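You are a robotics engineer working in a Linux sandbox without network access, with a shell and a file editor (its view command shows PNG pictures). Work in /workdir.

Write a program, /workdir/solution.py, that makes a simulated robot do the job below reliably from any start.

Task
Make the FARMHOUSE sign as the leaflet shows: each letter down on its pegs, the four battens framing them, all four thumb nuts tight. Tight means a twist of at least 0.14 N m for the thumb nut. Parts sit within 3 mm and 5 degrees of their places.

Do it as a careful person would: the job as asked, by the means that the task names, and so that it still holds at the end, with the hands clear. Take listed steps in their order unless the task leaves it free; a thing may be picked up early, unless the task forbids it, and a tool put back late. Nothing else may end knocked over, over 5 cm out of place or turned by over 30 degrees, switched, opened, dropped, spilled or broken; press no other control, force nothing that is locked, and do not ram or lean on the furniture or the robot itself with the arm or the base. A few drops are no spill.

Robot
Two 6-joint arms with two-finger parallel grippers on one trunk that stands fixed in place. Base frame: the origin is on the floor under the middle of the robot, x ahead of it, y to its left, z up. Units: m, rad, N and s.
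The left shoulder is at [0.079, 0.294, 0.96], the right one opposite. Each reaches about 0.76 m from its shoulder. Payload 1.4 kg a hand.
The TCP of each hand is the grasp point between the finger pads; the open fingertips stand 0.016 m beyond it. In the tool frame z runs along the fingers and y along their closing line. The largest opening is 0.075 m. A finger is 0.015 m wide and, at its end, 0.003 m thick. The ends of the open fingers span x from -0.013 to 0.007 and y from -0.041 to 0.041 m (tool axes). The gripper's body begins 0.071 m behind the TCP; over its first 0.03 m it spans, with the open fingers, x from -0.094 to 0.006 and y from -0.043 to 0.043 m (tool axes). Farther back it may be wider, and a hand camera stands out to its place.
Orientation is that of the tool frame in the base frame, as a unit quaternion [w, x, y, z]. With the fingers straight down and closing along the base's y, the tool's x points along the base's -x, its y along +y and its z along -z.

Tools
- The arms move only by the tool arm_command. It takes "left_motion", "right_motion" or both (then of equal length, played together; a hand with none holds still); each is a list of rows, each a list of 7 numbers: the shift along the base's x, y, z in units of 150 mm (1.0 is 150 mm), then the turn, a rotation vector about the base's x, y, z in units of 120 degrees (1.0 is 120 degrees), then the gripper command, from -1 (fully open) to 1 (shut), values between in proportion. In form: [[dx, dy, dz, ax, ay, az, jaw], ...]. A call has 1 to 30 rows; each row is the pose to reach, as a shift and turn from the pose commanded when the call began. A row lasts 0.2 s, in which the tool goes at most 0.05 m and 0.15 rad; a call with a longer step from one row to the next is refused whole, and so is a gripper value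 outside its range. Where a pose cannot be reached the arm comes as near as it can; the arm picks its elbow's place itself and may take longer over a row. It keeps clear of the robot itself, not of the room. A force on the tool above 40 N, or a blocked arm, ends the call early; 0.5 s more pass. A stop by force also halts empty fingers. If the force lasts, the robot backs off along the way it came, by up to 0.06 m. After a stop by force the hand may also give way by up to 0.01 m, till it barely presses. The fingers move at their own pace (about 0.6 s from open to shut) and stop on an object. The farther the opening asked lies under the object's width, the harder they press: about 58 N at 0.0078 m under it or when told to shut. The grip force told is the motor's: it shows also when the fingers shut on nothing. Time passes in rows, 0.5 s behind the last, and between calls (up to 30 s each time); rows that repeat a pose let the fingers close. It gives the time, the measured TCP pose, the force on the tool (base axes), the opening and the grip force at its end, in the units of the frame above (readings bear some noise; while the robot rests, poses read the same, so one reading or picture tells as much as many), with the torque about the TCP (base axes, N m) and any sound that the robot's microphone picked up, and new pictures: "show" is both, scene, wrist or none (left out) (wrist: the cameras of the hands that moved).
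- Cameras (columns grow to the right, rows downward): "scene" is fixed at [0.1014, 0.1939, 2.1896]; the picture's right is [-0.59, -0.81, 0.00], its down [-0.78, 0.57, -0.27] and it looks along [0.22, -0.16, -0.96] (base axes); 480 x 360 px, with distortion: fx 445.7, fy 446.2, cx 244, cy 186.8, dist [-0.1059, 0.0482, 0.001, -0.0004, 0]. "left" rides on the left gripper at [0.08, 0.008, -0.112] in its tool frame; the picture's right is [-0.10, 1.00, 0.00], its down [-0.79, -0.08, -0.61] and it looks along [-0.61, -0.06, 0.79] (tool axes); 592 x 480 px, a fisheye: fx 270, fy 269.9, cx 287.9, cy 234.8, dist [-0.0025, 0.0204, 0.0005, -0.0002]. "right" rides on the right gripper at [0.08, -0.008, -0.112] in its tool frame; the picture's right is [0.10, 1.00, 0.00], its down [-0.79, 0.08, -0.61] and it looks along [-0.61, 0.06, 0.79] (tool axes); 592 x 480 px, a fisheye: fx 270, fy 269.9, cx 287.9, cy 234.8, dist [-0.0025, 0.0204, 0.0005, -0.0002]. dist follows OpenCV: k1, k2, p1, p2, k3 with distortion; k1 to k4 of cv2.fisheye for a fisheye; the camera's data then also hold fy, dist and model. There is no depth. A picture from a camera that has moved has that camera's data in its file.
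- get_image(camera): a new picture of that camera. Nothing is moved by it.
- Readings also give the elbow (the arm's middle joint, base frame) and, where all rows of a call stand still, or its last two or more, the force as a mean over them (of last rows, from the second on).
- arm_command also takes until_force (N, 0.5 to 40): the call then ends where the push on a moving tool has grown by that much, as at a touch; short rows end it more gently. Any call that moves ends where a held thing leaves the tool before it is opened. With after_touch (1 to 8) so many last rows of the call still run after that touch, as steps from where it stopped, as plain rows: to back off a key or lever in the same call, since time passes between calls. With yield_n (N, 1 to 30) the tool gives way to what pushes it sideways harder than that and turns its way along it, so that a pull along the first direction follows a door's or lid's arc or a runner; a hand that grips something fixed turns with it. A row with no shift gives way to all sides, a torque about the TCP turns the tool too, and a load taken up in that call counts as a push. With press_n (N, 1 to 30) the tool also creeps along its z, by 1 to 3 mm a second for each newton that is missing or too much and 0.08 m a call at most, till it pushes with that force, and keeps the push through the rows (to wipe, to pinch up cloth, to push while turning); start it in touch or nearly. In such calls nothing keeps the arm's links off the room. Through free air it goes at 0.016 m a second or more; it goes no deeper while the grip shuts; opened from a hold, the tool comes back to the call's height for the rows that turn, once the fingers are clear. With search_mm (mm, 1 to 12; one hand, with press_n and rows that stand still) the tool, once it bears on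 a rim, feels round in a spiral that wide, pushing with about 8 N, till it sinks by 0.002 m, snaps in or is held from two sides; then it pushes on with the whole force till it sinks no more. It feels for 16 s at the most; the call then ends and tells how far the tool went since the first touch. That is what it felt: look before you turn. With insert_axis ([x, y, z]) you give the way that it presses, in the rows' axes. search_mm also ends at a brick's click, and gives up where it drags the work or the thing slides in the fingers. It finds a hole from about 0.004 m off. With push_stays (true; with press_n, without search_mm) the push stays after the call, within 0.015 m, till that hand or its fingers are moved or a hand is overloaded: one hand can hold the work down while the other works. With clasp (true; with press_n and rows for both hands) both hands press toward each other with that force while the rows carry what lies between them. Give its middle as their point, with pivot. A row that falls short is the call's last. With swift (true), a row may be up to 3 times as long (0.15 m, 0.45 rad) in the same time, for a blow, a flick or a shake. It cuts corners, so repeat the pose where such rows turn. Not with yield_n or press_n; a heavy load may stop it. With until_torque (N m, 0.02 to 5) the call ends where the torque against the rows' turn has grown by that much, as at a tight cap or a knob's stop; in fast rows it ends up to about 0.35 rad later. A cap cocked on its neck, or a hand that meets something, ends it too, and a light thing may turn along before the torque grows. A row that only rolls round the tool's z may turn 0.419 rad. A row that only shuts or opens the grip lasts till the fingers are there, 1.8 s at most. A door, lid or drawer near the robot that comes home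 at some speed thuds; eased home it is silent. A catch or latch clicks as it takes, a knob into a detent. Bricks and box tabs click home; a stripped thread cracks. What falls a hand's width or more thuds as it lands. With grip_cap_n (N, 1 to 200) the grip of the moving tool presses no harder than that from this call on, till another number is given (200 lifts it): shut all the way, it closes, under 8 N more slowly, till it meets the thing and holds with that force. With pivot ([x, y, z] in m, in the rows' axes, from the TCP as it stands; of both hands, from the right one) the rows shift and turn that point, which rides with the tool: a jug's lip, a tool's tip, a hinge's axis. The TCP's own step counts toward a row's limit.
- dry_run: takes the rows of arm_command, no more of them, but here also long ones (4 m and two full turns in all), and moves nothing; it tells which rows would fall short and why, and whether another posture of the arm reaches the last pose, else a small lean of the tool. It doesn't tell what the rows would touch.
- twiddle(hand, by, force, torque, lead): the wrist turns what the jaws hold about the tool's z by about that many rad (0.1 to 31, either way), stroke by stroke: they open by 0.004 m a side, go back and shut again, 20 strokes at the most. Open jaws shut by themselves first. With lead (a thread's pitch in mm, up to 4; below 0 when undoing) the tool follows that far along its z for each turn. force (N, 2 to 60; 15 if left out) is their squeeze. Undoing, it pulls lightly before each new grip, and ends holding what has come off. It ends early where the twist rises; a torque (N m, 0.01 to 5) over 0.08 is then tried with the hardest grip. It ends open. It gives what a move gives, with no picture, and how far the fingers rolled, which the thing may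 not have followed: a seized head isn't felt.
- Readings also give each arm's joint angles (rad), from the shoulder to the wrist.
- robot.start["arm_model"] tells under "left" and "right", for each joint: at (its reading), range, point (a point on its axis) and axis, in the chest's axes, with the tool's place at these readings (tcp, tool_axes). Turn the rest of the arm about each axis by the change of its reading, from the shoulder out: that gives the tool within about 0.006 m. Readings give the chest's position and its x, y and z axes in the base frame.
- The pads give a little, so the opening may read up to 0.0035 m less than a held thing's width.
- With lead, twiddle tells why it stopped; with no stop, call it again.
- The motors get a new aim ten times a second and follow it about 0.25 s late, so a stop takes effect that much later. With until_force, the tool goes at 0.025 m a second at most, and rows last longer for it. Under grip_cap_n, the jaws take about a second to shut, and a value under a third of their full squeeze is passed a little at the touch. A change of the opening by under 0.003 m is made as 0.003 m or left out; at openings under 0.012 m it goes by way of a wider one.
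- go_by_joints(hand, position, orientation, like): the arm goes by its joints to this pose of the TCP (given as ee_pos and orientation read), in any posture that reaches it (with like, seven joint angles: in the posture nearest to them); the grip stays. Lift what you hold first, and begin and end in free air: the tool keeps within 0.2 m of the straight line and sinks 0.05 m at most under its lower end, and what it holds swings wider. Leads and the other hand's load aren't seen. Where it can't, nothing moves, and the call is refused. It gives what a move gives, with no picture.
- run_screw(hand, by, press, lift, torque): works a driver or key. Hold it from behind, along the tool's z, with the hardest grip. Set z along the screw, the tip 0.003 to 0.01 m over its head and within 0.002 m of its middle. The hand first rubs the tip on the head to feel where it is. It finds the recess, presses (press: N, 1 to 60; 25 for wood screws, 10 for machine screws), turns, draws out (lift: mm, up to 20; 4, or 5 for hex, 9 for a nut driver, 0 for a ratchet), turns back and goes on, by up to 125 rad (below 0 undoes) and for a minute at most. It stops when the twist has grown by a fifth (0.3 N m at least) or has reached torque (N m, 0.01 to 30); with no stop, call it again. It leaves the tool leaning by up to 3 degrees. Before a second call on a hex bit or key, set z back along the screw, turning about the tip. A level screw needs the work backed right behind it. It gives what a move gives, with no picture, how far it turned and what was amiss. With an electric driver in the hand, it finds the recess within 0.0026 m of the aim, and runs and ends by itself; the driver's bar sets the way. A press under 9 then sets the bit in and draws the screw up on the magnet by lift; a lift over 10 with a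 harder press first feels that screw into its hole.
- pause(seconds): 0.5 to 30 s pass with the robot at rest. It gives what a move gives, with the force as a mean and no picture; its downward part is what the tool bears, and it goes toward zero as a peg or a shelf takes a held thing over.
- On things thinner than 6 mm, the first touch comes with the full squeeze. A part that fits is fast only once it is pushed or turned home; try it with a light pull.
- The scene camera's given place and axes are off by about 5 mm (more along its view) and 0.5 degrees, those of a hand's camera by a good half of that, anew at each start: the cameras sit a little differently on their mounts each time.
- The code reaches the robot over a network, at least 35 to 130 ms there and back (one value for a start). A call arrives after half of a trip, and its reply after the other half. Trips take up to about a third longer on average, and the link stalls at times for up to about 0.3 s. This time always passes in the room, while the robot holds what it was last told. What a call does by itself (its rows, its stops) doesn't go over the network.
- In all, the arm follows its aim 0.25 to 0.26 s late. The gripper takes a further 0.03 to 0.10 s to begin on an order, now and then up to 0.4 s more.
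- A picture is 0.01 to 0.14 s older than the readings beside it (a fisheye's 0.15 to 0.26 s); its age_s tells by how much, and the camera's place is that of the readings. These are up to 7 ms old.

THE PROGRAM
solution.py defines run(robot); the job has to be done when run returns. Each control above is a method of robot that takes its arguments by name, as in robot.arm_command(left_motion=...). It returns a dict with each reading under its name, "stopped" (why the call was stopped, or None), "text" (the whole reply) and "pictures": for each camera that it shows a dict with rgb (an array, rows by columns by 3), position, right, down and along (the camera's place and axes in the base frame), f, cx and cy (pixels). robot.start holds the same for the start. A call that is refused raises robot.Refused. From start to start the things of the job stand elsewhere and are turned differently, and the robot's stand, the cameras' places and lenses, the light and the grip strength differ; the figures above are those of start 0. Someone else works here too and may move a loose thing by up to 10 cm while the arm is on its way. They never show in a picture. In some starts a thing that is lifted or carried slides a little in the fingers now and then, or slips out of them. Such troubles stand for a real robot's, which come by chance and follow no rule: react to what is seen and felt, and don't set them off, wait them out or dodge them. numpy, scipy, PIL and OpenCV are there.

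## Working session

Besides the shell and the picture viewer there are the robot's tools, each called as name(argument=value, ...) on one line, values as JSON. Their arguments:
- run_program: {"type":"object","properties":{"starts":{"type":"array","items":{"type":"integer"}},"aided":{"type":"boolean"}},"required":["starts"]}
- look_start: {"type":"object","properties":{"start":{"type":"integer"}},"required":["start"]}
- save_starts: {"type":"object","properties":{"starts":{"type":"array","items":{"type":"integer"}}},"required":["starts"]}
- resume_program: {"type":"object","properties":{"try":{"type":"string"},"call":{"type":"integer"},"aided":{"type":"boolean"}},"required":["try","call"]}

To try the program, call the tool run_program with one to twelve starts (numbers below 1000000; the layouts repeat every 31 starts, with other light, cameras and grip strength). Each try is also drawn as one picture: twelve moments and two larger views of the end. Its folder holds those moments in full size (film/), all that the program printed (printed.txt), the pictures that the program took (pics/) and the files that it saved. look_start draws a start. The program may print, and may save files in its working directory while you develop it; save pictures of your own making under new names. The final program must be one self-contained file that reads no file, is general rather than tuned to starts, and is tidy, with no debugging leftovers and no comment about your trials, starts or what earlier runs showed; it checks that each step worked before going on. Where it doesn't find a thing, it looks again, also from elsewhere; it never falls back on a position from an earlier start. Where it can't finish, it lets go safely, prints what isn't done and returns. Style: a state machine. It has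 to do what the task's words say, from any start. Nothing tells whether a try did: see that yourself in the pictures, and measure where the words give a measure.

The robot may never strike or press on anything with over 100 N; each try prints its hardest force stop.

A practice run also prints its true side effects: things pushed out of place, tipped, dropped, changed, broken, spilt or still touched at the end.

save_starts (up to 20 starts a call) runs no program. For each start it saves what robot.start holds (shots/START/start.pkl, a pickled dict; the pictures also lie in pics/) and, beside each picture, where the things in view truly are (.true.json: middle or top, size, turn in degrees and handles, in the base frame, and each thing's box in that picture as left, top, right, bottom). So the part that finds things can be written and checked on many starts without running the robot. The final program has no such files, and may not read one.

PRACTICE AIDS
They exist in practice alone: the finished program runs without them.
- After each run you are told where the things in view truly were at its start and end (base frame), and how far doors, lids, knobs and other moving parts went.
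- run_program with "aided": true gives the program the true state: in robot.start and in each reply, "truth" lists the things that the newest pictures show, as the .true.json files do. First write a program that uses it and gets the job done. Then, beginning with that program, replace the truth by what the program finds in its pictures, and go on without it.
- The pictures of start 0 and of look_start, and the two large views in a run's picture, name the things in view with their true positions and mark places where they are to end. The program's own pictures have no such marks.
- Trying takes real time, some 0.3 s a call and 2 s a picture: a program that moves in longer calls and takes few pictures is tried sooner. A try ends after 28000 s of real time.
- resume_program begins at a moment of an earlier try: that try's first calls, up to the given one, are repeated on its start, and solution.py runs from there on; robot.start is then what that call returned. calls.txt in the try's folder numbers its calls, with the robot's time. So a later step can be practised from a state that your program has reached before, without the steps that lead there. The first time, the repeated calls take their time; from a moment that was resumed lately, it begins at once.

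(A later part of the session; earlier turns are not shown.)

```bash
cd /workdir; cat src/p6_plan.py
```

```text
# ---------------------------------------------------------------- the table and what lies on it

BOARD_SOLID = (BOARD, shift(z=MAT_Z / 2))
PINS = [(PIN, frame(at=foot)) for foot in PEGS] + [(STUD, frame(at=foot)) for foot in STUDS]
PLACES = {LETTERS[name]: [letter_place(name)] for name in WORD}
PLACES[SHORT] = [flat(side * STUD_X * MM, 0, SHORT.height / 2, np.pi / 2) for side in (-1, 1)]
PLACES[LONG] = [shift(0, side * STUD_Y * MM, LONG.height / 2) for side in (-1, 1)]
PLACES[NUT] = [frame(at=foot + UP * (LONG.height + NUT.height / 2)) for foot in STUDS]
LEAFLET_X, LEAFLET_Y, WALL_X = 0.29, 0.2, 0.6
STEPS = ("letter", "short batten", "long batten", "nut")


def gap_to(solids, points):
    """The least distance of points from (shape, pose) solids, up to 30 mm."""
    least = 30 * MM
    low, high = points.min(0), points.max(0)
    for shape, pose in solids:
        centre = pose[:3, 3]
        if norm(centre - np.clip(centre, low, high)) < shape.radius + shape.height + least:
            least = min(least, shape.gap((points - centre) @ pose[:3, :3]).min())
    return least


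def height_above_ground(points):
    return min(points[:, 2].min() - TABLE_Z, gap_to([BOARD_SOLID, (MAT, MAT_PLACE)], points))


def on_table(shape, pose):
    """Whether a part could lie there; the pictures on the leaflet are no parts."""
    x, y, z = pose[:3, 3]
    on_leaflet = abs(x) < LEAFLET_X - 0.05 and y > (LEAFLET_Y if shape.kind == "letter" else LEAFLET_Y + 0.08)
    highest = 50 * MM if abs(x) < 0.33 and abs(y) < 0.1 else 10 * MM
    return abs(x) < 0.62 and -0.21 < y < 0.42 and TABLE_Z - 8 * MM < z < highest and not on_leaflet


class Part:
    """A part of the kit: its pose in the board's frame, if known, and the place it has been put on.

    For a nut, laid_axis is its axis as it was last let go, and rounds counts how often it has been found tight.
    """

    def __init__(self, shape):
        self.shape = shape
        self.pose, self.merit, self.place = None, 0.0, None
        self.last_seen = None
        self.failures = 0
        self.inspected, self.laid_axis, self.rounds = False, np.zeros(3), 0

    def forget(self):
        if self.pose is not None:
            self.last_seen = self.pose[:3, 3]
        self.pose, self.merit, self.place = None, 0.0, None
        self.inspected, self.laid_axis = False, np.zeros(3)

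    def covers(self, shape, pose):
        """Whether another thing at that pose would be this one, seen again."""
        offset = pose[:3, 3] - self.pose[:3, 3]
        return ((norm(offset[:2]) < 20 * MM and (abs(offset[2]) < 11 * MM or shape is self.shape))
                or self.shape.gap(apply(inverse(self.pose), pose[:3, 3])) < 5 * MM
                or shape.gap(apply(inverse(pose), self.pose[:3, 3])) < 5 * MM)


class Lost(Trouble):
    """A part is not where it should be."""

    def __init__(self, part):
        super().__init__(f"the {part.shape.name} does not show where it should be")
        part.forget()


class Table:
    """What is known of the parts."""

    def __init__(self):
        self.parts = [Part(shape) for shape, places in PLACES.items() for _ in places]

    def solids(self, but=None):
        return [(part.shape, part.pose) for part in self.parts if part.pose is not None and part is not but]

    def landmarks(self):
        return [(part.shape, part.pose) for part in self.parts if part.place is not None and part.shape is not NUT]

    def missing(self):
        return [part for part in self.parts if part.pose is None]

    def open_parts(self):
        """The parts of the first step that is not done."""
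        for kind in STEPS:
            parts = [part for part in self.parts if part.shape.kind == kind and part.place is None]
            if parts:
                return parts
        return []

    def free_places(self, shape):
        return [place for place in PLACES[shape] if not any(part.place is place for part in self.parts)]

    def note(self, shape, fit):
        """Takes in a sighting, unless a better one contradicts it."""
        rivals = [part for part in self.parts if part.pose is not None and part.covers(shape, fit.pose)]
        if not on_table(shape, fit.pose) or any(part.place is not None or part.merit >= fit.merit for part in rivals):
            return
        loose = [part for part in self.parts if part.shape is shape and part.place is None]
        own = min(loose, key=lambda part: (part not in rivals, part.merit), default=None)
        if own is not None and own.merit < fit.merit:
            for part in rivals:
                part.forget()
            own.pose, own.merit, own.inspected = fit.pose, fit.merit, False

    def search(self, view, around, reach, floor=MAT_Z):
        """Looks in a picture for the kinds of parts that are missing or doubtful."""
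        wanted = {part.shape for part in self.parts if part.place is None
                  and (part.pose is None or (part.shape.kind == "letter" and part.merit < 0.6 * part.shape.size))}
        names = [name for name in WORD if LETTERS[name] in wanted]
        found = [(LETTERS[name], fit) for name, fit in find_letters(view, names, floor, around, reach)] if names else []
        if SHORT in wanted:
            found += [(SHORT, fit) for fit in find_battens(view, SHORT, floor, around, reach + 0.05, np.arange(0, 180, 4) * DEG)]
        if LONG in wanted:
            found += [(LONG, fit) for fit in find_battens(view, LONG, floor, around, 0.35, np.arange(-21, 21.1, 1.5) * DEG)]
        if NUT in wanted:
            found += [(NUT, fit) for fit in find_nuts(view, floor, around, reach + 0.05)]
        for shape, fit in sorted(found, key=lambda pair: -pair[1].merit):
            if fit.share > 0.75:
                fit.pose = resting(shape, fit.pose, view.eye)
                self.note(shape, fit)


# ---------------------------------------------------------------- planning holds and moves

PAD = np.array([0, 0, 10 * MM])
HOVER = 35 * MM
GIVE = 4 * MM
BATTEN_LEANS = np.array([0, 6, -6, 12, -12, 18, -18, 24, -24, 30, -30, 36, -36]) * DEG
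FAR_NUT_LEANS = np.array([0, 25, -25, 35, -35, 45, -45, 55, -55]) * DEG
PITCHES = np.array([10, 0, 20, 30, 40, -12]) * DEG
SCREWING_PITCHES, NUT_YAW = np.array([10, 20]) * DEG, 125 * DEG
FETCHING_PITCHES = np.array([-33, -22, -6, 10, 24, 36, 47]) * DEG
FARTHEST_NUT, LONGEST_PULL = 0.73, 0.075
RELEASE_TILTS = np.array([0, 14, 24, 54, 100, 106, 180]) * DEG
NUT_STOPS = [(x, y) for x in (-0.372, 0.372) for y in np.arange(-0.11, 0.12, 0.055)]
NUT_STOPS += [(x, y) for x in np.arange(-0.21, 0.22, 0.07) for y in (-0.12, 0.12)]


def hand_outline():
    """Points on one finger, with the jaws shut, and on the hand's body and camera."""
    finger = []
    for z in (16, 12, 8, 4, 0, -6, -12, -20, -28, -38, -47, -56):
        thickness = np.interp(z, FINGER_BACK[::-1, 2], FINGER_BACK[::-1, 1])
        far = np.interp(z, [-56, *FINGER_PAD[:0:-1, 2]], [-71, *FINGER_PAD[:0:-1, 0]]) - 1
        finger += [(x, y, z) for x in np.linspace(far, 6.5, int((6.5 - far) / (4 if z > -10 else 8)) + 2)
                   for y in (0, thickness)]
    body = [(x, y, -60) for x in np.linspace(-94, 10, 11) for y in np.linspace(-46, 46, 9)]
    camera = [(x, y, z) for x in (68, 94) for y in (-21, 0, 21) for z in (-99, -123)]
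    return np.array(finger) * MM, np.array(body + camera) * MM


FINGER_POINTS, BODY_POINTS = hand_outline()
WRIST_POINTS = np.array([(-44, 0, -166), (-44, 0, -240)]) * MM


def over_the_wall(tool):
    """How much too near the hand or the wrist comes to the wall at the table's right end."""
    return max(apply(tool, BODY_POINTS)[:, 0].max() + 15 * MM, apply(tool, WRIST_POINTS)[:, 0].max() + 90 * MM) - WALL_X


def hand_points(opening):
    finger = FINGER_POINTS + [0, opening / 2, 0]
    return np.vstack([finger, finger * [1, -1, 1], BODY_POINTS])


def hand_gap(part, solids, points):
    """The room around a hand's points. A nut may sit deeper or shallower than planned, so the body needs more."""
    gap = gap_to(solids, points)
    return min(gap, gap_to(solids, points[-len(BODY_POINTS):]) - 6 * MM) if part.shape is NUT else gap


def reach_cost(arm, tool):
    """How awkward a pose is for an arm; infinite where it is out of reach or too near the trunk."""
    joints = arm.joints_for(tool)
    room = arm.room(joints)
    body = apply(tool, BODY_POINTS)
    ahead, aside, _ = apply(arm.calibration.board, body).T
    inward = aside * arm.outward
    near = ahead[inward > -0.25].min(initial=1)
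    if (room < 0.01 or inward.max() > 0.24 or near < 0.14 or over_the_wall(tool) > 0
            or any(np.abs(joints - other).max() < 0.12 for other in arm.refused)):
        return np.inf
    x, y, z = tool[:3, 3]
    front = np.maximum(LEAFLET_Y, (z < 0.06) * (y + 0.01 - np.maximum(np.sign(x) * (x - body[:, 0]) - 0.03, 0)))
    leaflet = (body[:, 1] - front - 0.2 * body[:, 2])[np.abs(body[:, 0]) < LEAFLET_X + 0.06 * (z < 0.06)].max(initial=0)
    stretch, fold = max(-20 * DEG - joints[2], 0), max(joints[2] - 45 * DEG, 0)
    return 8 * max(0.2 - room, 0) + stretch + 4 * stretch ** 2 + 6 * fold + 60 * (max(0.175 - near, 0) + leaflet)


def pose_cost(arm, tool):
    """The reach cost of a pose together with the way up from it."""
    cost = reach_cost(arm, tool)
    return cost if np.isinf(cost) else max(cost, reach_cost(arm, shift(z=HOVER) @ tool))


class Hold:
    """A way to hold a part: the tool in the part's frame as it comes to grip, and once it has gripped.

    A pressed hold is taken with the fingertips on the ground.
    """

    def __init__(self, coming, tool, width, cost, pressed=False):
        self.coming, self.tool, self.width, self.cost, self.pressed = coming, tool, width, cost, pressed
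        self.opening = min(width + 16 * MM, FULL_OPENING)


def tips_down(R, middle, floor, opening):
    """The tool, turned by R, with its pads around a vertical line and its fingertips just over a floor."""
    tool = frame(R, middle - R @ PAD)
    return shift(z=floor + 2 * MM - apply(tool, hand_points(opening)[:-len(BODY_POINTS)])[:, 2].min()) @ tool


def holds_on(shape, grips, lean):
    """Holds on a flat part; a batten that is taken with a lean turns square to the pads as they close."""
    for rank, (x, y, closing, width) in enumerate(grips):
        for flip in (0, 180):
            for pitch in PITCHES:
                R, low = pointing((closing - 90 + flip) * DEG, pitch), -shape.height / 2
                for rise in (0, 3 * MM) if abs(lean) < 15 * DEG else (0,):
                    height = low + rise + (9.5 + 6.5 * abs(np.sin(pitch)) - 6 * (1 - np.cos(pitch))) * MM
                    middle = np.array([x * MM, y * MM, height])
                    tool, leaning = frame(R, middle - R @ PAD), turn([lean, 0, 0]) @ R
                    coming = frame(leaning, middle + UP * 12 * MM * abs(np.sin(lean)) - leaning @ PAD)
                    if abs(lean) > 15 * DEG:
                        coming = tips_down(leaning, middle, low, (width + 16) * MM)
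                    cost = 0.2 * rank + 1.5 * abs(pitch - 8 * DEG) + 6 * abs(lean) + rise / (3 * MM)
                    yield Hold(coming, tool, width * MM, cost, abs(lean) > 15 * DEG)


def holds_on_nut(pose, pitches, lean=0.0):
    """Holds on a nut's knob; a lean lays the hand flatter, for reach. The gripped nut's y runs from pad to pad."""
    axis, centre = pose[:3, 2], pose[:3, 3]
    floor, heading = centre[2] + (NUT.rim @ pose[2, :3]).min(), np.arctan2(axis[1], axis[0])
    for yaw in heading + np.arange(0, 360, 15) * DEG:
        across = pointing(yaw)[:, 1]
        skew = axis @ across
        if abs(skew) < 0.6:
            square = unit(axis - skew * across)
            gripped = frame(np.c_[np.cross(across, square), across, square], centre)
            for pitch in pitches:
                R = turn(lean * np.cross(across, UP)) @ pointing(yaw, pitch)
                middle = centre + axis * 1.5 * MM + pointing(yaw, pitch)[:, 2] * 3 * MM
                middle -= (skew * 1.5 * MM + np.tan(lean) * 6 * MM) * across
                coming, closed = (tips_down(R, middle, floor, NUT.WIDTH + spare) for spare in (16 * MM, 0))
                cost = abs(pitch - SCREWING_PITCHES[0]) + 6 * abs(skew) + 3 * abs(lean)
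                cost += 8 * max(pitch - 45 * DEG, -25 * DEG - pitch, 0)
                yield Hold(inverse(pose) @ coming, inverse(gripped) @ shift(z=-2 * MM) @ closed, NUT.WIDTH, cost, True)


class Plan:
    """Which arms take a part by which holds, and where to; place is None for a stop on the way."""

    def __init__(self, part, holds, goal, place, cost):
        self.part, self.holds, self.goal, self.place, self.cost = part, holds, goal, place, cost


class Planner:
    def __init__(self, table, arms):
        self.table, self.arms = table, arms
        self.tried = []

    def obstacles(self, part, pose):
        return self.table.solids(but=part) + PINS + ([BOARD_SOLID] if pose[2, 3] < 5 * MM else [])

    def pick_cost(self, arm, part, pose, hold):
        """The cost of taking a part with a hold; sets the hold's opening to what leaves most room."""
        tool = pose @ hold.coming
        cost = pose_cost(arm, tool)
        if np.isinf(cost):
            return cost
        solids, best = self.obstacles(part, pose) + [(part.shape, pose)], -1
        for spare in (16,) if hold.pressed else (16, 11, 7):
            opening = min(hold.width + spare * MM, FULL_OPENING)
            points = apply(tool, hand_points(opening))
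            gap = hand_gap(part, solids, points) if height_above_ground(points) > 1.5 * MM else -1
            if gap > best:
                best, hold.opening = gap, opening
            if best > 5 * MM:
                break
        tried = sum(side == arm.side and norm(six(inverse(other) @ tool) * [1, 1, 1, 0.1, 0.1, 0.1]) < 0.02
                    for side, other in self.tried)
        return cost + hold.cost + 2 * tried + max(6 - best / MM, 0) ** 2 / 6 if best > 1 * MM else np.inf

    def put_cost(self, arm, part, goal, tool_in_part, width, give=0.0):
        """The cost of putting a held part down; give is how far the fingertips may reach below the ground."""
        tool = shift(z=GIVE * (part.shape is NUT and goal[2, 3] > LONG.height)) @ goal @ tool_in_part
        points = apply(tool, hand_points(width + 5 * MM))
        if points[-len(BODY_POINTS):, 2].min() < MAT_Z + 6 * MM:
            return np.inf
        cost = pose_cost(arm, tool)
        if np.isinf(cost):
            return cost
        gap = hand_gap(part, self.obstacles(part, goal), points)
        if gap < 0.5 * MM or height_above_ground(points + UP * give) < 0.5 * MM:
            return np.inf
        return cost + max(4 - gap / MM, 0) ** 2 / 6

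    def picks(self, part, pose, pitches=SCREWING_PITCHES):
        """For each team of arms, the holds that each of them can get, cheapest first."""
        shape = part.shape
        for team in [self.arms] if shape is LONG else [[arm] for arm in self.arms]:
            far = shape is NUT and part.failures > 3 and pitches is FETCHING_PITCHES and 0.65 < norm(team[0].offset(pose[:3, 3])) < 0.78
            for lean in BATTEN_LEANS if isinstance(shape, Batten) else FAR_NUT_LEANS if far else [0]:
                options = {}
                for arm in team:
                    holds = (holds_on_nut(pose, pitches[-2:] if far else pitches, lean) if shape is NUT
                             else self.holds(arm, shape, pose, lean))
                    costs = [(self.pick_cost(arm, part, pose, hold), hold) for hold in holds]
                    options[arm] = sorted((pair for pair in costs if np.isfinite(pair[0])), key=lambda pair: pair[0])
                if all(options.values()):
                    yield options
                    if max(own[0][0] for own in options.values()) < 0.6:
                        break

    @staticmethod
    def holds(arm, shape, pose, lean):
        """The holds on a flat part; on a long batten, those at the arm's own end that look outward."""
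        if shape is not LONG:
            return holds_on(shape, shape.grips, lean)
        grips = [grip for grip in shape.grips if grip[0] * pose[0, 0] * arm.outward > 0]
        return [hold for hold in holds_on(shape, grips, lean) if hold.tool[0, 0] * hold.tool[0, 3] > 0]

    def best(self, part, picks, goals):
        """The cheapest plan that takes a part to one of the (goal, place) pairs, or None."""
        best = None
        for options in picks:
            for goal, place in goals:
                holds, total = {}, 0.0
                for arm, own in options.items():
                    least = np.inf
                    for cost, hold in own:
                        if cost < least:
                            cost += self.put_cost(arm, part, goal, hold.tool, hold.width, GIVE * hold.pressed)
                            if cost < least:
                                least, holds[arm] = cost, hold
                    total += least / len(options)
                if np.isfinite(total) and (best is None or total < best.cost):
                    best = Plan(part, holds, goal, place, total)
        return best

    def goals(self, shape):
        if shape is NUT:
            turns = (NUT_YAW,)
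        else:
            turns = (0, np.pi) if shape.symmetric else (0,)
        return [(place @ flat(0, 0, 0, yaw), place) for place in self.table.free_places(shape) for yaw in turns]

    def direct(self, part, pose):
        if part.shape is NUT and tilt_of(pose) > 20 * DEG:
            return None
        return self.best(part, list(self.picks(part, pose)), self.goals(part.shape))

    def stops(self, part):
        """Free poses on the mat for a part, those nearest to where it belongs first."""
        shape = part.shape
        spots = [(x, -0.118) for x in np.arange(-0.36, 0.361, 0.02)]
        spots += [(side * 0.365, y) for side in (-1, 1) for y in np.arange(-0.1, 0.11, 0.025)]
        homes = np.array([place[:2, 3] for place in self.table.free_places(shape)] or [part.pose[:2, 3]])
        spots.sort(key=lambda spot: norm(homes - spot, axis=1).min() + 0.3 * norm(part.pose[:2, 3] - spot))
        solids = self.table.solids(but=part) + [BOARD_SOLID]
        rim = shape.rim * [1, 1, 0]
        for x, y in spots:
            poses = [flat(x, y, MAT_Z + shape.height / 2, yaw) for yaw in np.arange(0, 360, 30) * DEG]
            poses = [pose for pose in poses if gap_to(solids, apply(pose, rim)) > 13 * MM
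                     and (np.abs(apply(inverse(MAT_PLACE) @ pose, rim)[:, :2]) < MAT.outline.max(0) + 4 * MM).all()]
            if poses:
                yield poses

    def by_way_of_a_stop(self, part):
        """A plan that first lays a part down where it can be taken better, or None."""
        picks, best = list(self.picks(part, part.pose)), None
        if not picks:
            return None
        for count, poses in enumerate(self.stops(part)):
            for pose in poses:
                first = self.best(part, picks, [(pose, None)])
                second = first and (best is None or first.cost < best.cost) and self.direct(part, pose)
                if second and (best is None or first.cost + second.cost < best.cost):
                    first.cost += second.cost
                    best = first
            if best and count >= 1:
                break
        return best

    def onward_cost(self, part, spot, upright):
        """How well a nut could go on from a stop: to a stud if it stands upright, else by another turn."""
        pose = lying(NUT, np.eye(3), np.r_[spot, 0])
        if gap_to(self.table.solids(but=part), pose[None, :3, 3]) < 29 * MM:
            return np.inf
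        if not upright:
            return 15 * min(abs(norm(arm.offset(pose[:3, 3])) - 0.38) for arm in self.arms) + 2 * (abs(spot[0]) < 0.3)
        onward = self.direct(part, pose)
        homes = [norm(place[:2, 3] - spot) for place in self.table.free_places(NUT)]
        return onward.cost if onward else 5 + 10 * min(homes, default=0)

    def nut_stop(self, part):
        """A plan that lays a nut on a stop, as nearly upright as one move can turn it, or None."""
        picks = []
        for options in self.picks(part, part.pose, FETCHING_PITCHES):
            (arm, own), = options.items()
            by_angle = {round(np.arctan2(*hold.tool[[0, 2], 2]) / (5 * DEG)): (cost, hold) for cost, hold in own[::-1]}
            picks.append({arm: sorted(by_angle.values(), key=lambda pair: pair[0])})
        picks = sorted(picks, key=lambda options: min(own[0][0] for own in options.values()))[:2]
        best, onward = None, {}
        for tilt in RELEASE_TILTS[RELEASE_TILTS < tilt_of(part.pose) + 20 * DEG]:
            upright = tilt < 30 * DEG
            turns = [turn(UP * yaw) @ turn([0, way * tilt, 0]) for yaw in np.arange(0, 360, 30) * DEG for way in (1, -1)]
            for spot in NUT_STOPS:
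                plan = self.best(part, picks, [(lying(NUT, R, np.r_[spot, 0]), None) for R in turns])
                if plan and (not best or plan.cost + 3 * tilt < best.cost):
                    if (spot, upright) not in onward:
                        onward[spot, upright] = self.onward_cost(part, spot, upright)
                    plan.cost += 3 * tilt + 4 * (not upright) + onward[spot, upright]
                    best = plan if plan.cost < (best.cost if best else np.inf) else best
        return best

    def plan(self, part):
        direct = self.direct(part, part.pose)
        if direct and (direct.cost < 3 or part.shape is LONG):
            return direct
        other = self.nut_stop(part) if part.shape is NUT else self.by_way_of_a_stop(part)
        return other if other and (not direct or other.cost + 1.5 < direct.cost) else direct

    def fetch_cost(self, part, spot):
        """The cost of the best hold on a nut that would stand at a spot."""
        if min(norm(arm.offset(spot)) for arm in self.arms) > FARTHEST_NUT:
            return np.inf
        picks = self.picks(part, lying(NUT, np.eye(3), spot), FETCHING_PITCHES)
        return min((own[0][0] for options in picks for own in options.values()), default=np.inf)

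    def pull(self, part):
        """For a nut out of reach: an arm, its tool with a finger hooked over the nut, and a way nearer; else None."""
        top = part.pose[:3, 3] + UP * NUT.height / 2
        if top[1] < MAT_EDGE or np.isfinite(self.fetch_cost(part, top)):
            return None
        arm = min(self.arms, key=lambda arm: norm(arm.offset(top)))
        away = unit(arm.offset(top))
        ways = [np.array([x, y, 0]) for x in np.arange(-0.12, 0.121, 0.03)
                for y in {max(back, MAT_EDGE + 20 * MM - top[1]) for back in (-0.03, -0.06, -0.09)}]
        way = min(ways, key=lambda way: min(self.fetch_cost(part, top + way), 9) + 20 * norm(way) + 20 * way @ away)
        way = way * min(LONGEST_PULL / norm(way), 1)
        best, least = None, np.inf
        for yaw in np.arctan2(away[1], away[0]) + np.arange(-45, 46, 15) * DEG:
            for pitch in np.arange(42, 67, 3) * DEG:
                for roll in np.array([-90, -75, 75, 90]) * DEG:
                    R = pointing(yaw, pitch) @ turn(UP * roll)
                    tool = frame(R, top + unit(R[:, 2] * [1, 1, 0]) * 17 * MM - R[:, 2] * 16 * MM)
                    stroke = [shift(*(share * way - UP * 3 * MM)) @ tool for share in (0, 1)]
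                    cost = max(pose_cost(arm, pose) for pose in stroke) + 6 * pitch + abs(np.cos(roll))
                    cost += 3 * norm(unit(R[:, 2] * [1, 1, 0]) + unit(way))
                    if cost < least:
                        points = np.vstack([apply(pose, hand_points(0)) for pose in stroke])
                        if min(height_above_ground(points), gap_to(self.obstacles(part, part.pose), points)) > 3 * MM:
                            best, least = (arm, tool, way), cost
        return best

    @staticmethod
    def swing(arm, place, grasp, height, until=None):
        """True joint angles that turn a hand about a stud, from as far clockwise as it gets to the other end."""
        def tool(yaw):
            turned = place @ flat(0, 0, 0, yaw) @ grasp
            return shift(z=height - turned[2, 3]) @ turned

        def reached(yaw):
            return arm.room(arm.joints_for(tool(yaw))) > 0.17 and np.isfinite(reach_cost(arm, tool(yaw)))

        ends = [NUT_YAW, NUT_YAW]
        for end, step in ((0, -4 * DEG), (1, 4 * DEG)):
            while reached(ends[end] + step):
                ends[end] += step
        low, high = ends[0], ends[1] if until is None else until
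        return [arm.joints_for(tool(yaw)) for yaw in np.linspace(low, high, int((high - low) / 0.38) + 2)]

    def stroke(self, arm, place):
        """The swing of a hand that turns a nut on its stud; the farther that is, the more the fingers are pitched."""
        pitch = np.interp(norm(arm.offset(place[:3, 3])), (0.45, 0.53), (10 * DEG, 26 * DEG))
        return self.swing(arm, place, frame(pointing(0, pitch)) @ frame(at=-PAD), LONG.height + 20 * MM)

    def side_view(self, part, sights):
        """An arm and a pose from which a nut shows from the side, unlike the earlier sights; or None."""
        pose, best, least = lying(NUT, np.eye(3), part.pose[:3, 3]), None, np.inf
        for hold in holds_on_nut(pose, FETCHING_PITCHES):
            tool = shift(z=HOVER) @ pose @ hold.coming
            sight = unit(apply(tool, nominal_mount("left")[:3, 3]) - pose[:3, 3])
            apart = min([norm(sight - other) for other in sights] + [1.0])
            cost = 6 * (1 - apart) + (2 if sights else 6) * abs(np.arccos(sight[2]) - 62 * DEG)
            if cost < least and gap_to(self.table.solids() + PINS, apply(tool, hand_points(hold.opening))) > 8 * MM:
                for arm in self.arms:
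                    if cost + reach_cost(arm, tool) < least:
                        best, least = (arm, tool), cost + reach_cost(arm, tool)
        return best

    @staticmethod
    def viewpoint(arm, spot, distance, yaw=None):
        """A pose from which the arm's camera sees a spot well, or None."""
        sight = np.array([-np.sin(20 * DEG), 0, np.cos(20 * DEG)])
        best, least = None, np.inf
        for own in np.arange(0, 360, 30) * DEG:
            for pitch in np.array([-25, -10, 5, 20, 35]) * DEG:
                R = pointing(own, pitch)
                for stretch in (1, 1.25, 1.55):
                    tool = frame(R, spot - R @ (stretch * distance * sight + nominal_mount(arm.side)[:3, 3]))
                    cost = abs(pitch + 10 * DEG) + 2 * (stretch - 1)
                    cost += 0.3 * abs(arm.joints_for(tool)[5]) if yaw is None else abs(wrap(own - yaw))
                    if cost < least and apply(tool, hand_points(FULL_OPENING))[:, 2].min() > 55 * MM:
                        cost += reach_cost(arm, tool)
                        if cost < least:
                            best, least = tool, cost
        return best
```

```bash
cd /workdir; cat src/p7_cell.py src/p4_find.py
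```

```text
# ---------------------------------------------------------------- looking and moving over the table

IN_HAND = np.array([3 * MM, 3 * MM, 3 * MM, 0.1, 0.1, 0.1])
NUT_IN_HAND = np.array([3 * MM, 0.5 * MM, 0.1 * MM, 0.002, 0.002, 0.002])
SURVEY = [(0.1, -0.125), (0.28, -0.125), (0.41, -0.06), (0.41, 0.08), (0.36, 0.22), (0.17, 0.15), (0.2, 0.28),
          (0.5, 0.18), (0.5, -0.1), (0.0, 0.0), (0.2, 0.0)]


class Cell:
    """The robot at its table: pictures tied to the board, and moves that keep clear of things."""

    def __init__(self, robot):
        self.body = Body(robot)
        self.calibration = self.body.calibration
        self.arms = list(self.body.arms.values())
        self.table = Table()
        self.planner = Planner(self.table, self.arms)
        self.parked = set()
        self.load, self.held = None, {}

    def see(self, arm, learn=True):
        """A picture, with its tool's pose fitted to the board where that is in sight."""
        view = self.body.look(arm)
        doubt = self.calibration.doubt(arm.side, arm.q, arm.way)
        if np.trace(doubt[3:, 3:]) > 0.03 ** 2:
            view.tool = self.calibration.board @ arm.tool
            board = find_board(view, self.calibration.state[2])
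            view.tool = arm.tool if board is None else inverse(board) @ view.tool
            doubt = doubt if board is None else 100 * MODEL_DOUBT
        if arm in self.held:
            self.load.pose = view.tool @ self.held[arm]
        fit = fit_board(view, 4 * doubt, (8, 5, 3, 2, 2), self.table.solids(), self.table.landmarks())
        view.tied = fit.share > 0.6 and fit.count > 80
        if view.tied:
            view.tool = fit.pose
            if learn:
                self.calibration.update(arm.side, arm.q, arm.way, fit.pose, fit.information)
            if arm.gains is None:
                arm.gains = colour_gains(view)
        view.to_arm = inverse(view.tool) @ arm.tool
        return view

    def measure(self, view, part, pose, spread=LYING):
        """Fits a part near a pose; gives None if it is not there."""
        shape, others = part.shape, self.table.solids(but=part)
        if shape is NUT:
            return self.measure_nut(view, part, pose, others)

        def starts():
            yield pose
            yield fit_lying(view, shape, pose, others).pose
            for slide in np.array([3.5, -3.5, 7, -7, 11, -11]) * MM:
                for axis in view.tool[:3, :3].T:
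                    yield shift(*(slide * axis)) @ pose

        best = Fit(pose)
        for start in starts():
            fit = view.fit(shape.close_edges, pose, spread, (6, 4, 2, 2), others, start=start)
            best = fit if fit.merit > best.merit else best
            if best.share > 0.92:
                break
        return best if best.share > 0.8 and best.count > 25 else None

    def measure_nut(self, view, part, pose, others):
        """A held nut shows little of itself: the grip tells its height, and the opening vouches where no fit does."""
        if part is not self.load:
            fit = fit_nut_nearby(view, pose, others)
            return fit if fit.share > 0.55 and fit.count > 20 else None
        farther = shift(*(NUT.NEARER * unit((pose[:3, 3] - view.eye) * [1, 1, 0])))
        fit = view.fit(NUT.edges, inverse(farther) @ pose, NUT_IN_HAND, (8, 5, 3, 2, 2), others)
        if fit.share > 0.6 and fit.count > 8:
            fit.pose = farther @ fit.pose
            return fit
        return Fit(pose) if abs(view.opening - NUT.WIDTH) < 4 * MM else None

    def locate(self, part, arms, spread=LYING, just_seen=False):
        """Measures a part with the cameras of the hands that are at it, and gives their views."""
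        views, poses = {}, {}
        for arm in arms:
            views[arm] = self.see(arm, learn=len(self.held) < 2)
            guess = views[arm].tool @ self.held[arm] if self.held else part.pose
            fit = self.measure(views[arm], part, guess, spread) or (just_seen and Fit(guess))
            if not fit:
                raise Lost(part)
            poses[arm] = fit.pose
        part.pose = fit.pose
        if len(arms) == 2:
            ends = {self.end_of(arm, pose): pose for arm, pose in poses.items()}
            a, b = (apply(ends[end], np.r_[part.shape.holes[end], 0]) for end in (0, 1))
            across = unit(np.cross(ends[0][:3, 2] + ends[1][:3, 2], b - a))
            part.pose = frame(np.c_[unit(b - a), across, np.cross(unit(b - a), across)], (a + b) / 2)
        for arm in self.held:
            self.held[arm] = inverse(views[arm].tool) @ part.pose
        return views

    @staticmethod
    def end_of(arm, pose):
        """Which of a long batten's two holes is on this arm's side."""
        return int(pose[0, 0] * arm.outward > 0)

    def check_neighbours(self, view, part):
        """Measures the loose parts in sight near a part again, and forgets those that are gone."""
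        for other in self.table.parts:
            if other is part or other.pose is None or other.place is not None or other.shape in (LONG, NUT):
                continue
            if norm(other.pose[:3, 3] - part.pose[:3, 3]) < 0.1:
                shown = view.visible_edges(other.shape.edges, other.pose, self.table.solids(but=other))
                if len(shown) > 0.7 * len(other.shape.edges(apply(inverse(other.pose), view.eye))):
                    fit = self.measure(view, other, other.pose)
                    if fit:
                        other.pose = fit.pose

    def outline(self, arm):
        """Points of the hand and of what it holds, in the tool's frame."""
        points = hand_points(arm.opening)
        if arm not in self.held:
            return points
        return np.vstack([points, apply(self.held[arm], self.load.shape.rim)])

    def route(self, arm, goal):
        """True joint angles that lead up, across and down to a pose."""
        points, solids = self.outline(arm), self.table.solids(but=self.load) + PINS
        for height in (28 * MM, 42 * MM, 60 * MM) if arm in self.held else (60 * MM,):
            def raised(tool):
                rise = max(height - apply(tool, points)[:, 2].min(), 0)
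                return arm.within_reach(shift(-max(over_the_wall(tool), 0), 0, rise) @ tool)

            start, end = arm.joints_for(raised(arm.tool)), arm.joints_for(raised(goal))
            tools = [raised(arm.tool_at(joints)) for joints in np.linspace(start, end, 40)]
            if min(gap_to(solids, apply(tool, points)) for tool in tools) > 10 * MM:
                break
        steps = np.array([six(inverse(A) @ B) for A, B in zip(tools, tools[1:])])
        rows = np.r_[0, np.cumsum(np.maximum(norm(steps[:, :3], axis=1) / 0.038, norm(steps[:, 3:], axis=1) / 0.118))]
        picks = np.interp(np.linspace(0, rows[-1], int(rows[-1]) + 2), rows, np.arange(40))
        across = [arm.joints_for(between(tools[min(int(i), 38)], tools[min(int(i), 38) + 1], i - min(int(i), 38)))
                  for i in picks]
        return arm.line(arm.tool, tools[0], 0.025) + across + across[-1:] + arm.line(tools[-1], arm.within_reach(goal), 0.025)

    def travel(self, goals):
        """Takes arms to their poses, after the arm that has none has made way."""
        for arm in self.arms:
            if arm not in goals:
                self.park(arm)
        self.parked -= set(goals)
        self.body.follow({arm: self.route(arm, goal) for arm, goal in goals.items()})

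    def park(self, arm):
        if arm not in self.parked:
            rest = inverse(self.calibration.board) @ frame(pointing(0), (0.33, -0.41 * arm.outward, 0.94))
            self.body.follow({arm: self.route(arm, rest)})
            self.parked.add(arm)

    def look_at(self, arm, spot, distance, yaw=None):
        tool = self.planner.viewpoint(arm, np.asarray(spot), distance, yaw)
        if tool is None:
            return None
        self.travel({arm: tool})
        return self.see(arm)
# ---------------------------------------------------------------- finding the parts

CELL = 2 * MM
LYING = np.array([8 * MM, 8 * MM, 8 * MM, 0.25, 0.25, 0.25])
LYING_LONG = np.array([8 * MM, 8 * MM, 3 * MM, 0.1, 0.008, 0.05])
TEMPLATES = {}


def ramp(value, low, high):
    return np.clip((value - low) / (high - low), 0, 1)


def level_grid(view, z, around, reach):
    """The picture from above on a grid of CELL, with its axes and where it is in sight."""
    steps = np.arange(-round(reach / CELL) * 2, round(reach / CELL) * 2) * CELL / 2
    rgb, seen = view.from_above(around[0] + steps, around[1] + steps, z)
    size = (len(steps) // 2,) * 2
    seen = cv2.resize(seen.astype(np.float32), size, interpolation=cv2.INTER_AREA) > 0.9
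    steps = steps[::2] + CELL / 4
    return np.maximum(cv2.resize(rgb, size, interpolation=cv2.INTER_AREA), 0), seen, around[0] + steps, around[1] + steps


def templates(shape):
    """The inward directions along a shape's top outline, at every turn."""
    if shape.name not in TEMPLATES:
        edges = np.vstack([edges_along(at_height(loop, 0), TIN, 1.0, 0.0) for loop in shape.loops])
        half = int(shape.radius / CELL) + 2
        TEMPLATES[shape.name] = []
        for yaw in np.arange(0, 180 if shape.symmetric else 360, 10) * DEG:
            turned = moved(edges, flat(0, 0, 0, yaw))
            cells = np.rint(turned[:, :2] / CELL).astype(int) + half
            image = np.zeros((2 * half + 1, 2 * half + 1, 2), np.float32)
            np.add.at(image, (cells[:, 1], cells[:, 0]), np.c_[-turned[:, 4], turned[:, 3]] / len(edges))
            TEMPLATES[shape.name].append((yaw, image))
    return TEMPLATES[shape.name]


def peaks(score, count, apart, least):
    score = score.copy()
    for _ in range(count):
        _, best, _, (column, row) = cv2.minMaxLoc(score)
        if best < least:
            return
        yield row, column
        cv2.circle(score, (column, row), apart, 0, -1)


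def fit_lying(view, shape, pose, solids=()):
    """Fits a part that lies about level at a pose, or leans over an edge there."""
    pixel = norm(view.eye - pose[:3, 3]) / view.lens["f"]
    wide = float(np.clip(4 * MM / pixel, 4, 9))
    reaches = (wide, wide * 0.7, 3, 2, 2)
    best = view.fit(shape.edges, pose, LYING_LONG if shape is LONG else LYING, reaches, solids)
    if 0.4 < best.share < 0.88 and shape is not LONG:
        for angle in np.arange(0, 360, 60) * DEG:
            leaning = pose @ small([0, 0, 0, 0.3 * np.cos(angle), 0.3 * np.sin(angle), 0])
            fit = view.fit(shape.edges, pose, LYING, reaches, solids, start=leaning)
            if fit.count > best.count + 2:
                best = fit
    return best


def find_letters(view, names, mat, around, reach, tries=2):
    """Yields (name, fit) for what looks like one of these letters, lying face up."""
    top = mat + LETTER_HEIGHT * MM - 2 * MM
    rgb, seen, xs, ys = level_grid(view, top, around, reach)
    r, g, b = cv2.split(rgb + 10)
    tin = ramp(b / g, 0.88, 1.0) * ramp(r / g, 0.82, 0.94) * ramp(r / g, 1.45, 1.25) * ramp(b, 35, 70) * seen
    image = cv2.GaussianBlur(np.log(b) + 0.5 * tin.astype(np.float32), (0, 0), 0.8)
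    slope = np.dstack([cv2.Sobel(image, -1, 1, 0), cv2.Sobel(image, -1, 0, 1)]) / 8
    slope *= cv2.erode(seen.astype(np.uint8), np.ones((3, 3)))[..., None] / (norm(slope, axis=2, keepdims=True) + 0.05)
    likely = cv2.blur(tin, (21, 21)) > 0.12
    if not likely.any():
        return
    left, upper, width, height = cv2.boundingRect(likely.astype(np.uint8))
    for name in names:
        shape = LETTERS[name]
        half = len(templates(shape)[0][1]) // 2
        window = np.pad(slope, ((half, half), (half, half), (0, 0)))[upper:upper + height + 2 * half,
                                                                    left:left + width + 2 * half]
        scores = np.array([cv2.matchTemplate(window, image, cv2.TM_CCORR) for _, image in templates(shape)])
        scores *= likely[upper:upper + height, left:left + width]
        for row, column in peaks(scores.max(0), tries, 12, 0.28):
            yaw = templates(shape)[scores[:, row, column].argmax()][0]
            pose = flat(xs[left + column], ys[upper + row], top - shape.height / 2, yaw)
            fit = fit_lying(view, shape, pose)
            if fit.share > 0.6 and fit.count > 0.45 * shape.size:
                yield name, fit


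def find_battens(view, shape, mat, around, reach, yaws):
    """Yields fits for what looks like a batten of this shape, turned by one of the yaws."""
    middle = mat + shape.height / 2
    rgb, seen, xs, ys = level_grid(view, middle, around, reach)
    r, g, _ = cv2.split(rgb + 5)
    orange = ((2 * ramp(r / g, 1.18, 1.34) - 1) * seen).astype(np.float32)
    if (orange > 0.5).sum() < 300:
        return
    length = round(2 * shape.outline[:, 0].max() / CELL)
    margin = length // 2
    orange = np.pad(orange, margin)
    centre = (len(orange) - 1) / 2

    def total(image, along, across):
        return cv2.boxFilter(image, -1, (along, across), normalize=False, borderType=cv2.BORDER_CONSTANT)

    best, best_yaw = np.zeros_like(orange), np.zeros_like(orange)
    for yaw in yaws:
        spin = cv2.getRotationMatrix2D((centre, centre), yaw / DEG, 1)
        turned = cv2.warpAffine(orange, spin, orange.shape)
        caps = total(turned, length + 24, 7) - total(turned, length + 6, 7)
        sides = total(turned, length, 29) - total(turned, length, 23)
        score = (total(turned, length - 4, 7) - 2 * caps - 0.5 * sides) / 7
        score = cv2.warpAffine(score, spin, orange.shape, flags=cv2.WARP_INVERSE_MAP)
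        best_yaw[score > best] = yaw
        best = np.maximum(best, score)
    for _ in range(3):
        _, score, _, (column, row) = cv2.minMaxLoc(best)
        if score < (100 if shape is SHORT else 170):
            return
        pose = flat(xs[0] + (column - margin) * CELL, ys[0] + (row - margin) * CELL, middle, best_yaw[row, column])
        span = 2 * margin * pose[:2, 0]
        cv2.line(best, np.int32([column, row] - span), np.int32([column, row] + span), 0, 25)
        fit = max((fit_lying(view, shape, pose @ shift(slide * MM)) for slide in (0, -6, 6)), key=lambda f: f.count)
        if fit.share > 0.6 and holes_seen(view, shape, fit.pose):
            yield fit


def holes_seen(view, shape, pose):
    """How many of a batten's holes show as dark spots where they should."""
    seen = 0
    for x, y in shape.holes / MM:
        spots = at_height([(x, y)] + arc(x, y, 6.5, 0, 360, 8)[:-1], shape.lap_top)
        spots = apply(pose, spots * MM)
        if view.shows(spots).all():
            red = sample(view.rgb, view.pixels(spots)[:, None])[:, 0, 0]
            seen += red[0] < 0.8 * np.median(red[1:])
    return seen


def fit_nut(view, pose, solids=(), reaches=(8, 5, 3, 2, 2)):
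    """Fits a nut that lies about as at a pose."""
    rolls = 0.15 if 20 * DEG < tilt_of(pose) < 160 * DEG else 0.01
    level = frame(at=pose[:3, 3])
    turned = inverse(level) @ pose
    fit = view.fit(lambda eye: moved(NUT.edges(eye @ turned[:3, :3]), turned), level,
                   [7 * MM, 7 * MM, 1.8 * MM, 0.02, 0.02, rolls], reaches, solids)
    fit.pose = fit.pose @ turned
    return fit


def fit_nut_nearby(view, pose, solids=()):
    """Fits a nut at a pose or at the darkest round spot near it; its top may shine, so also above that spot."""
    centre = pose[:3, 3]
    ahead = unit(view.eye - centre)
    right = unit(np.cross(UP, ahead) + 1e-9)
    steps, above = np.arange(-34, 35) * MM, np.cross(ahead, right)
    points = centre + steps[:, None] * right + steps[:, None, None] * above
    radii = np.hypot(*np.mgrid[-15:16, -15:16])
    around, within = np.abs(radii - 14) < 1.5, radii < 9.5
    score = cv2.matchTemplate(np.log(np.maximum(sample(view.level, view.pixels(points)), 15)),
                              np.float32(around / around.sum() - within / within.sum()), cv2.TM_CCORR)
    column, row = cv2.minMaxLoc(score)[3]
    spots = points[row + 15, column + 15] + np.outer([0, 3 * MM, 6 * MM], above)
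    spots += (spots - view.eye) * (centre[2] - spots[:, 2:]) / (spots - view.eye)[:, 2:]
    return max((fit_nut(view, frame(pose[:3, :3], at), solids, (6, 4, 3, 2, 2)) for at in (centre, *spots)),
               key=lambda fit: fit.closeness)


def fit_nut_all_ways(view, centre, solids=()):
    """Fits a nut near a point in each of the ways in which it can lie."""
    centre = fit_nut_nearby(view, frame(at=centre), solids).pose[:3, 3]
    return [fit_nut(view, frame(turn(UP * yaw) @ turn([0, tilt, 0]), centre), solids, (5, 3, 2, 2))
            for tilt in NUT.TILTS for yaw in ([0] if tilt in (0, np.pi) else np.arange(0, 360, 20) * DEG)]


def nut_likeness(view, fit):
    """How well a fit explains a nut: its outline is close, and each of its faces is evenly shaded."""
    rings = [view.pixels(apply(fit.pose, ring * MM)) for ring in NUT.rings]
    corner = np.vstack(rings).min(0) - 3
    columns, rows = (np.vstack(rings).max(0) + 3 - corner).astype(int)
    grid = np.dstack(np.meshgrid(np.arange(columns), np.arange(rows)))
    shade = np.log(np.maximum(sample(view.rgb, grid + corner).mean(2), 0) + 15)
    faces = [rings[:1], rings[1:2]] + [rings[index:index + 2] for index in range(1, 5)] + [rings[5:]]
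    labels = np.zeros((rows, columns), np.uint8)
    for label, face in list(enumerate(faces, 1))[::1 if apply(inverse(fit.pose), view.eye)[2] > 0 else -1]:
        cv2.fillConvexPoly(labels, cv2.convexHull(np.int32((np.vstack(face) - corner) * 16)), label, shift=4)
    inner = cv2.erode(labels, np.ones((7, 7))) > 0
    terms = (labels[inner][:, None] == np.arange(1, 8))[:, :, None] * np.c_[grid[inner], np.ones(inner.sum())][:, None]
    terms = terms.reshape(-1, 21)
    rest = shade[inner] - terms @ np.linalg.lstsq(terms, shade[inner], rcond=None)[0]
    return fit.closeness - 0.3 * np.log(np.sqrt(np.sum(rest ** 2) / (inner.sum() + 1)) + 0.01)


def find_nuts(view, mat, around, reach):
    """Yields fits for round black things of a nut's size."""
    rgb, seen, xs, ys = level_grid(view, mat + 6 * MM, around, reach)
    r, g, b = cv2.split(rgb + 5)
    ground = ((b < 0.95 * g) & (r < 1.3 * g) & (g > 60) & seen).astype(np.float32)
    ground_near = cv2.blur(ground, (25, 25))
    level = cv2.blur(g * ground, (25, 25)) / (ground_near + 1e-3)
    dark = (np.maximum(r, g) < np.where((r > 0.93 * g) & (b > 0.86 * g), 0.8, 0.55) * level) & seen & (ground_near > 0.3)
    dark = cv2.morphologyEx(dark.astype(np.uint8), cv2.MORPH_OPEN, cv2.getStructuringElement(cv2.MORPH_ELLIPSE, (7, 7)))
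    _, _, stats, centres = cv2.connectedComponentsWithStats(dark)
    for (*_, area), (column, row) in zip(stats[1:], centres[1:]):
        if 50 < area < 330:
            pose = resting(NUT, shift(xs[0] + column * CELL, ys[0] + row * CELL, mat + 6 * MM), view.eye)
            fit = fit_nut(view, pose)
            if 0.35 < fit.share < 0.8:
                fit = max(fit_nut_all_ways(view, pose[:3, 3]), key=lambda fit: fit.share)
            if fit.share > 0.6 and fit.count > 20:
                yield fit


def fit_board(view, doubt, reaches, solids=(), landmarks=()):
    """Fits the tool's pose to the board and to (shape, pose) landmarks on it.

    The doubt is the covariance of that pose in the tool's axes.
    """
    def edges(eye):
        return np.vstack([board_edges(eye), post_edges(PEGS, PEG_RADIUS, 4 * MM, 11 * MM, BRASS, eye),
                          post_edges(STUDS, STUD_RADIUS, 3 * MM, 26 * MM, ANY, eye)])

    rows = [view.visible_edges(edges, np.eye(4), solids)]
    for shape, pose in landmarks:
        others = [solid for solid in solids if solid[1] is not pose]
        rows.append(moved(view.visible_edges(shape.edges, pose, others)[::2], pose))
    fit = view.align(moved(np.vstack(rows), inverse(view.tool)), inverse(view.mount), np.linalg.inv(doubt), reaches)
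    fit.pose = view.tool @ inverse(view.mount @ fit.pose)
    return fit


def find_board(view, height):
    """The board's pose from its dark shape on the mat and its print, or None; the view is in the base frame."""
    cell = 4 * MM
    along, across = np.arange(-0.6, 0.6, cell), np.arange(-0.3, 0.3, cell)
    middle = np.array([view.eye[0] + 0.15, 0])
    width, length = round(BOARD_WIDTH * MM / cell), round(BOARD_LENGTH * MM / cell)
    rgb, seen = view.from_above(middle[0] + across, middle[1] + along, height)
    r, g, _ = cv2.split(np.maximum(rgb, 1))
    dark = (ramp(g / np.percentile(g[seen], 70), 0.75, 0.5) * ramp(r / g, 1.9, 1.6) - 0.5) * seen
    maps = np.dstack([dark, ramp(r / g, 1.1, 1.0) * ramp(g, 40, 70) * seen]).astype(np.float32)
    yaws, scores = np.arange(-12, 13, 2) * DEG, []
    for yaw in yaws:
        spin = cv2.getRotationMatrix2D((len(across) / 2, len(along) / 2), yaw / DEG, 1)
        turned = cv2.warpAffine(maps, spin, dark.shape[::-1])
        inner = cv2.boxFilter(turned, -1, (width, length), normalize=False)
        ring = cv2.boxFilter(turned, -1, (width + 8, length + 16), normalize=False) - inner
        scores.append(inner[..., 0] - inner[..., 1] + ring[..., 1] - ring[..., 0])
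    scores = np.array(scores)
    loose = np.array([0.03, 0.03, 0.01, 0.04, 0.04, 0.1])
    for row, column in peaks(scores.max(0), 3, width // 2, 1):
        yaw = yaws[scores[:, row, column].argmax()]
        guess = flat(*(middle + turn(UP * yaw)[:2, :2] @ [across[column], along[row]]), height, yaw - np.pi / 2)
        for slide in (0, 12, -12, 24, -24, 36, -36, 48, -48, 60, -60):
            fit = view.fit(board_rim, guess @ shift(slide * MM), loose, (8, 8, 8, 5, 3))
            fit = view.fit(board_edges, fit.pose, loose, (8, 6, 4, 2, 2))
            if fit.share > 0.8 and fit.count > 300:
                return fit.pose
    return None


def colour_gains(view):
    """Gains that give the mat beside the board its usual colour, or None."""
    spots = [(x, y) for x in np.arange(-0.3, 0.3, 0.01) for y in (-0.085, -0.078, 0.078)]
    spots = at_height(spots, MAT_Z)
    spots = spots[view.shows(spots)]
    if len(spots) < 30:
        return None
    colours = sample(view.rgb, view.pixels(spots)[:, None])[:, 0] + 1
    return np.array([0.8, 1, 0.89]) / np.median(colours / colours[:, 1:2], axis=0)
```

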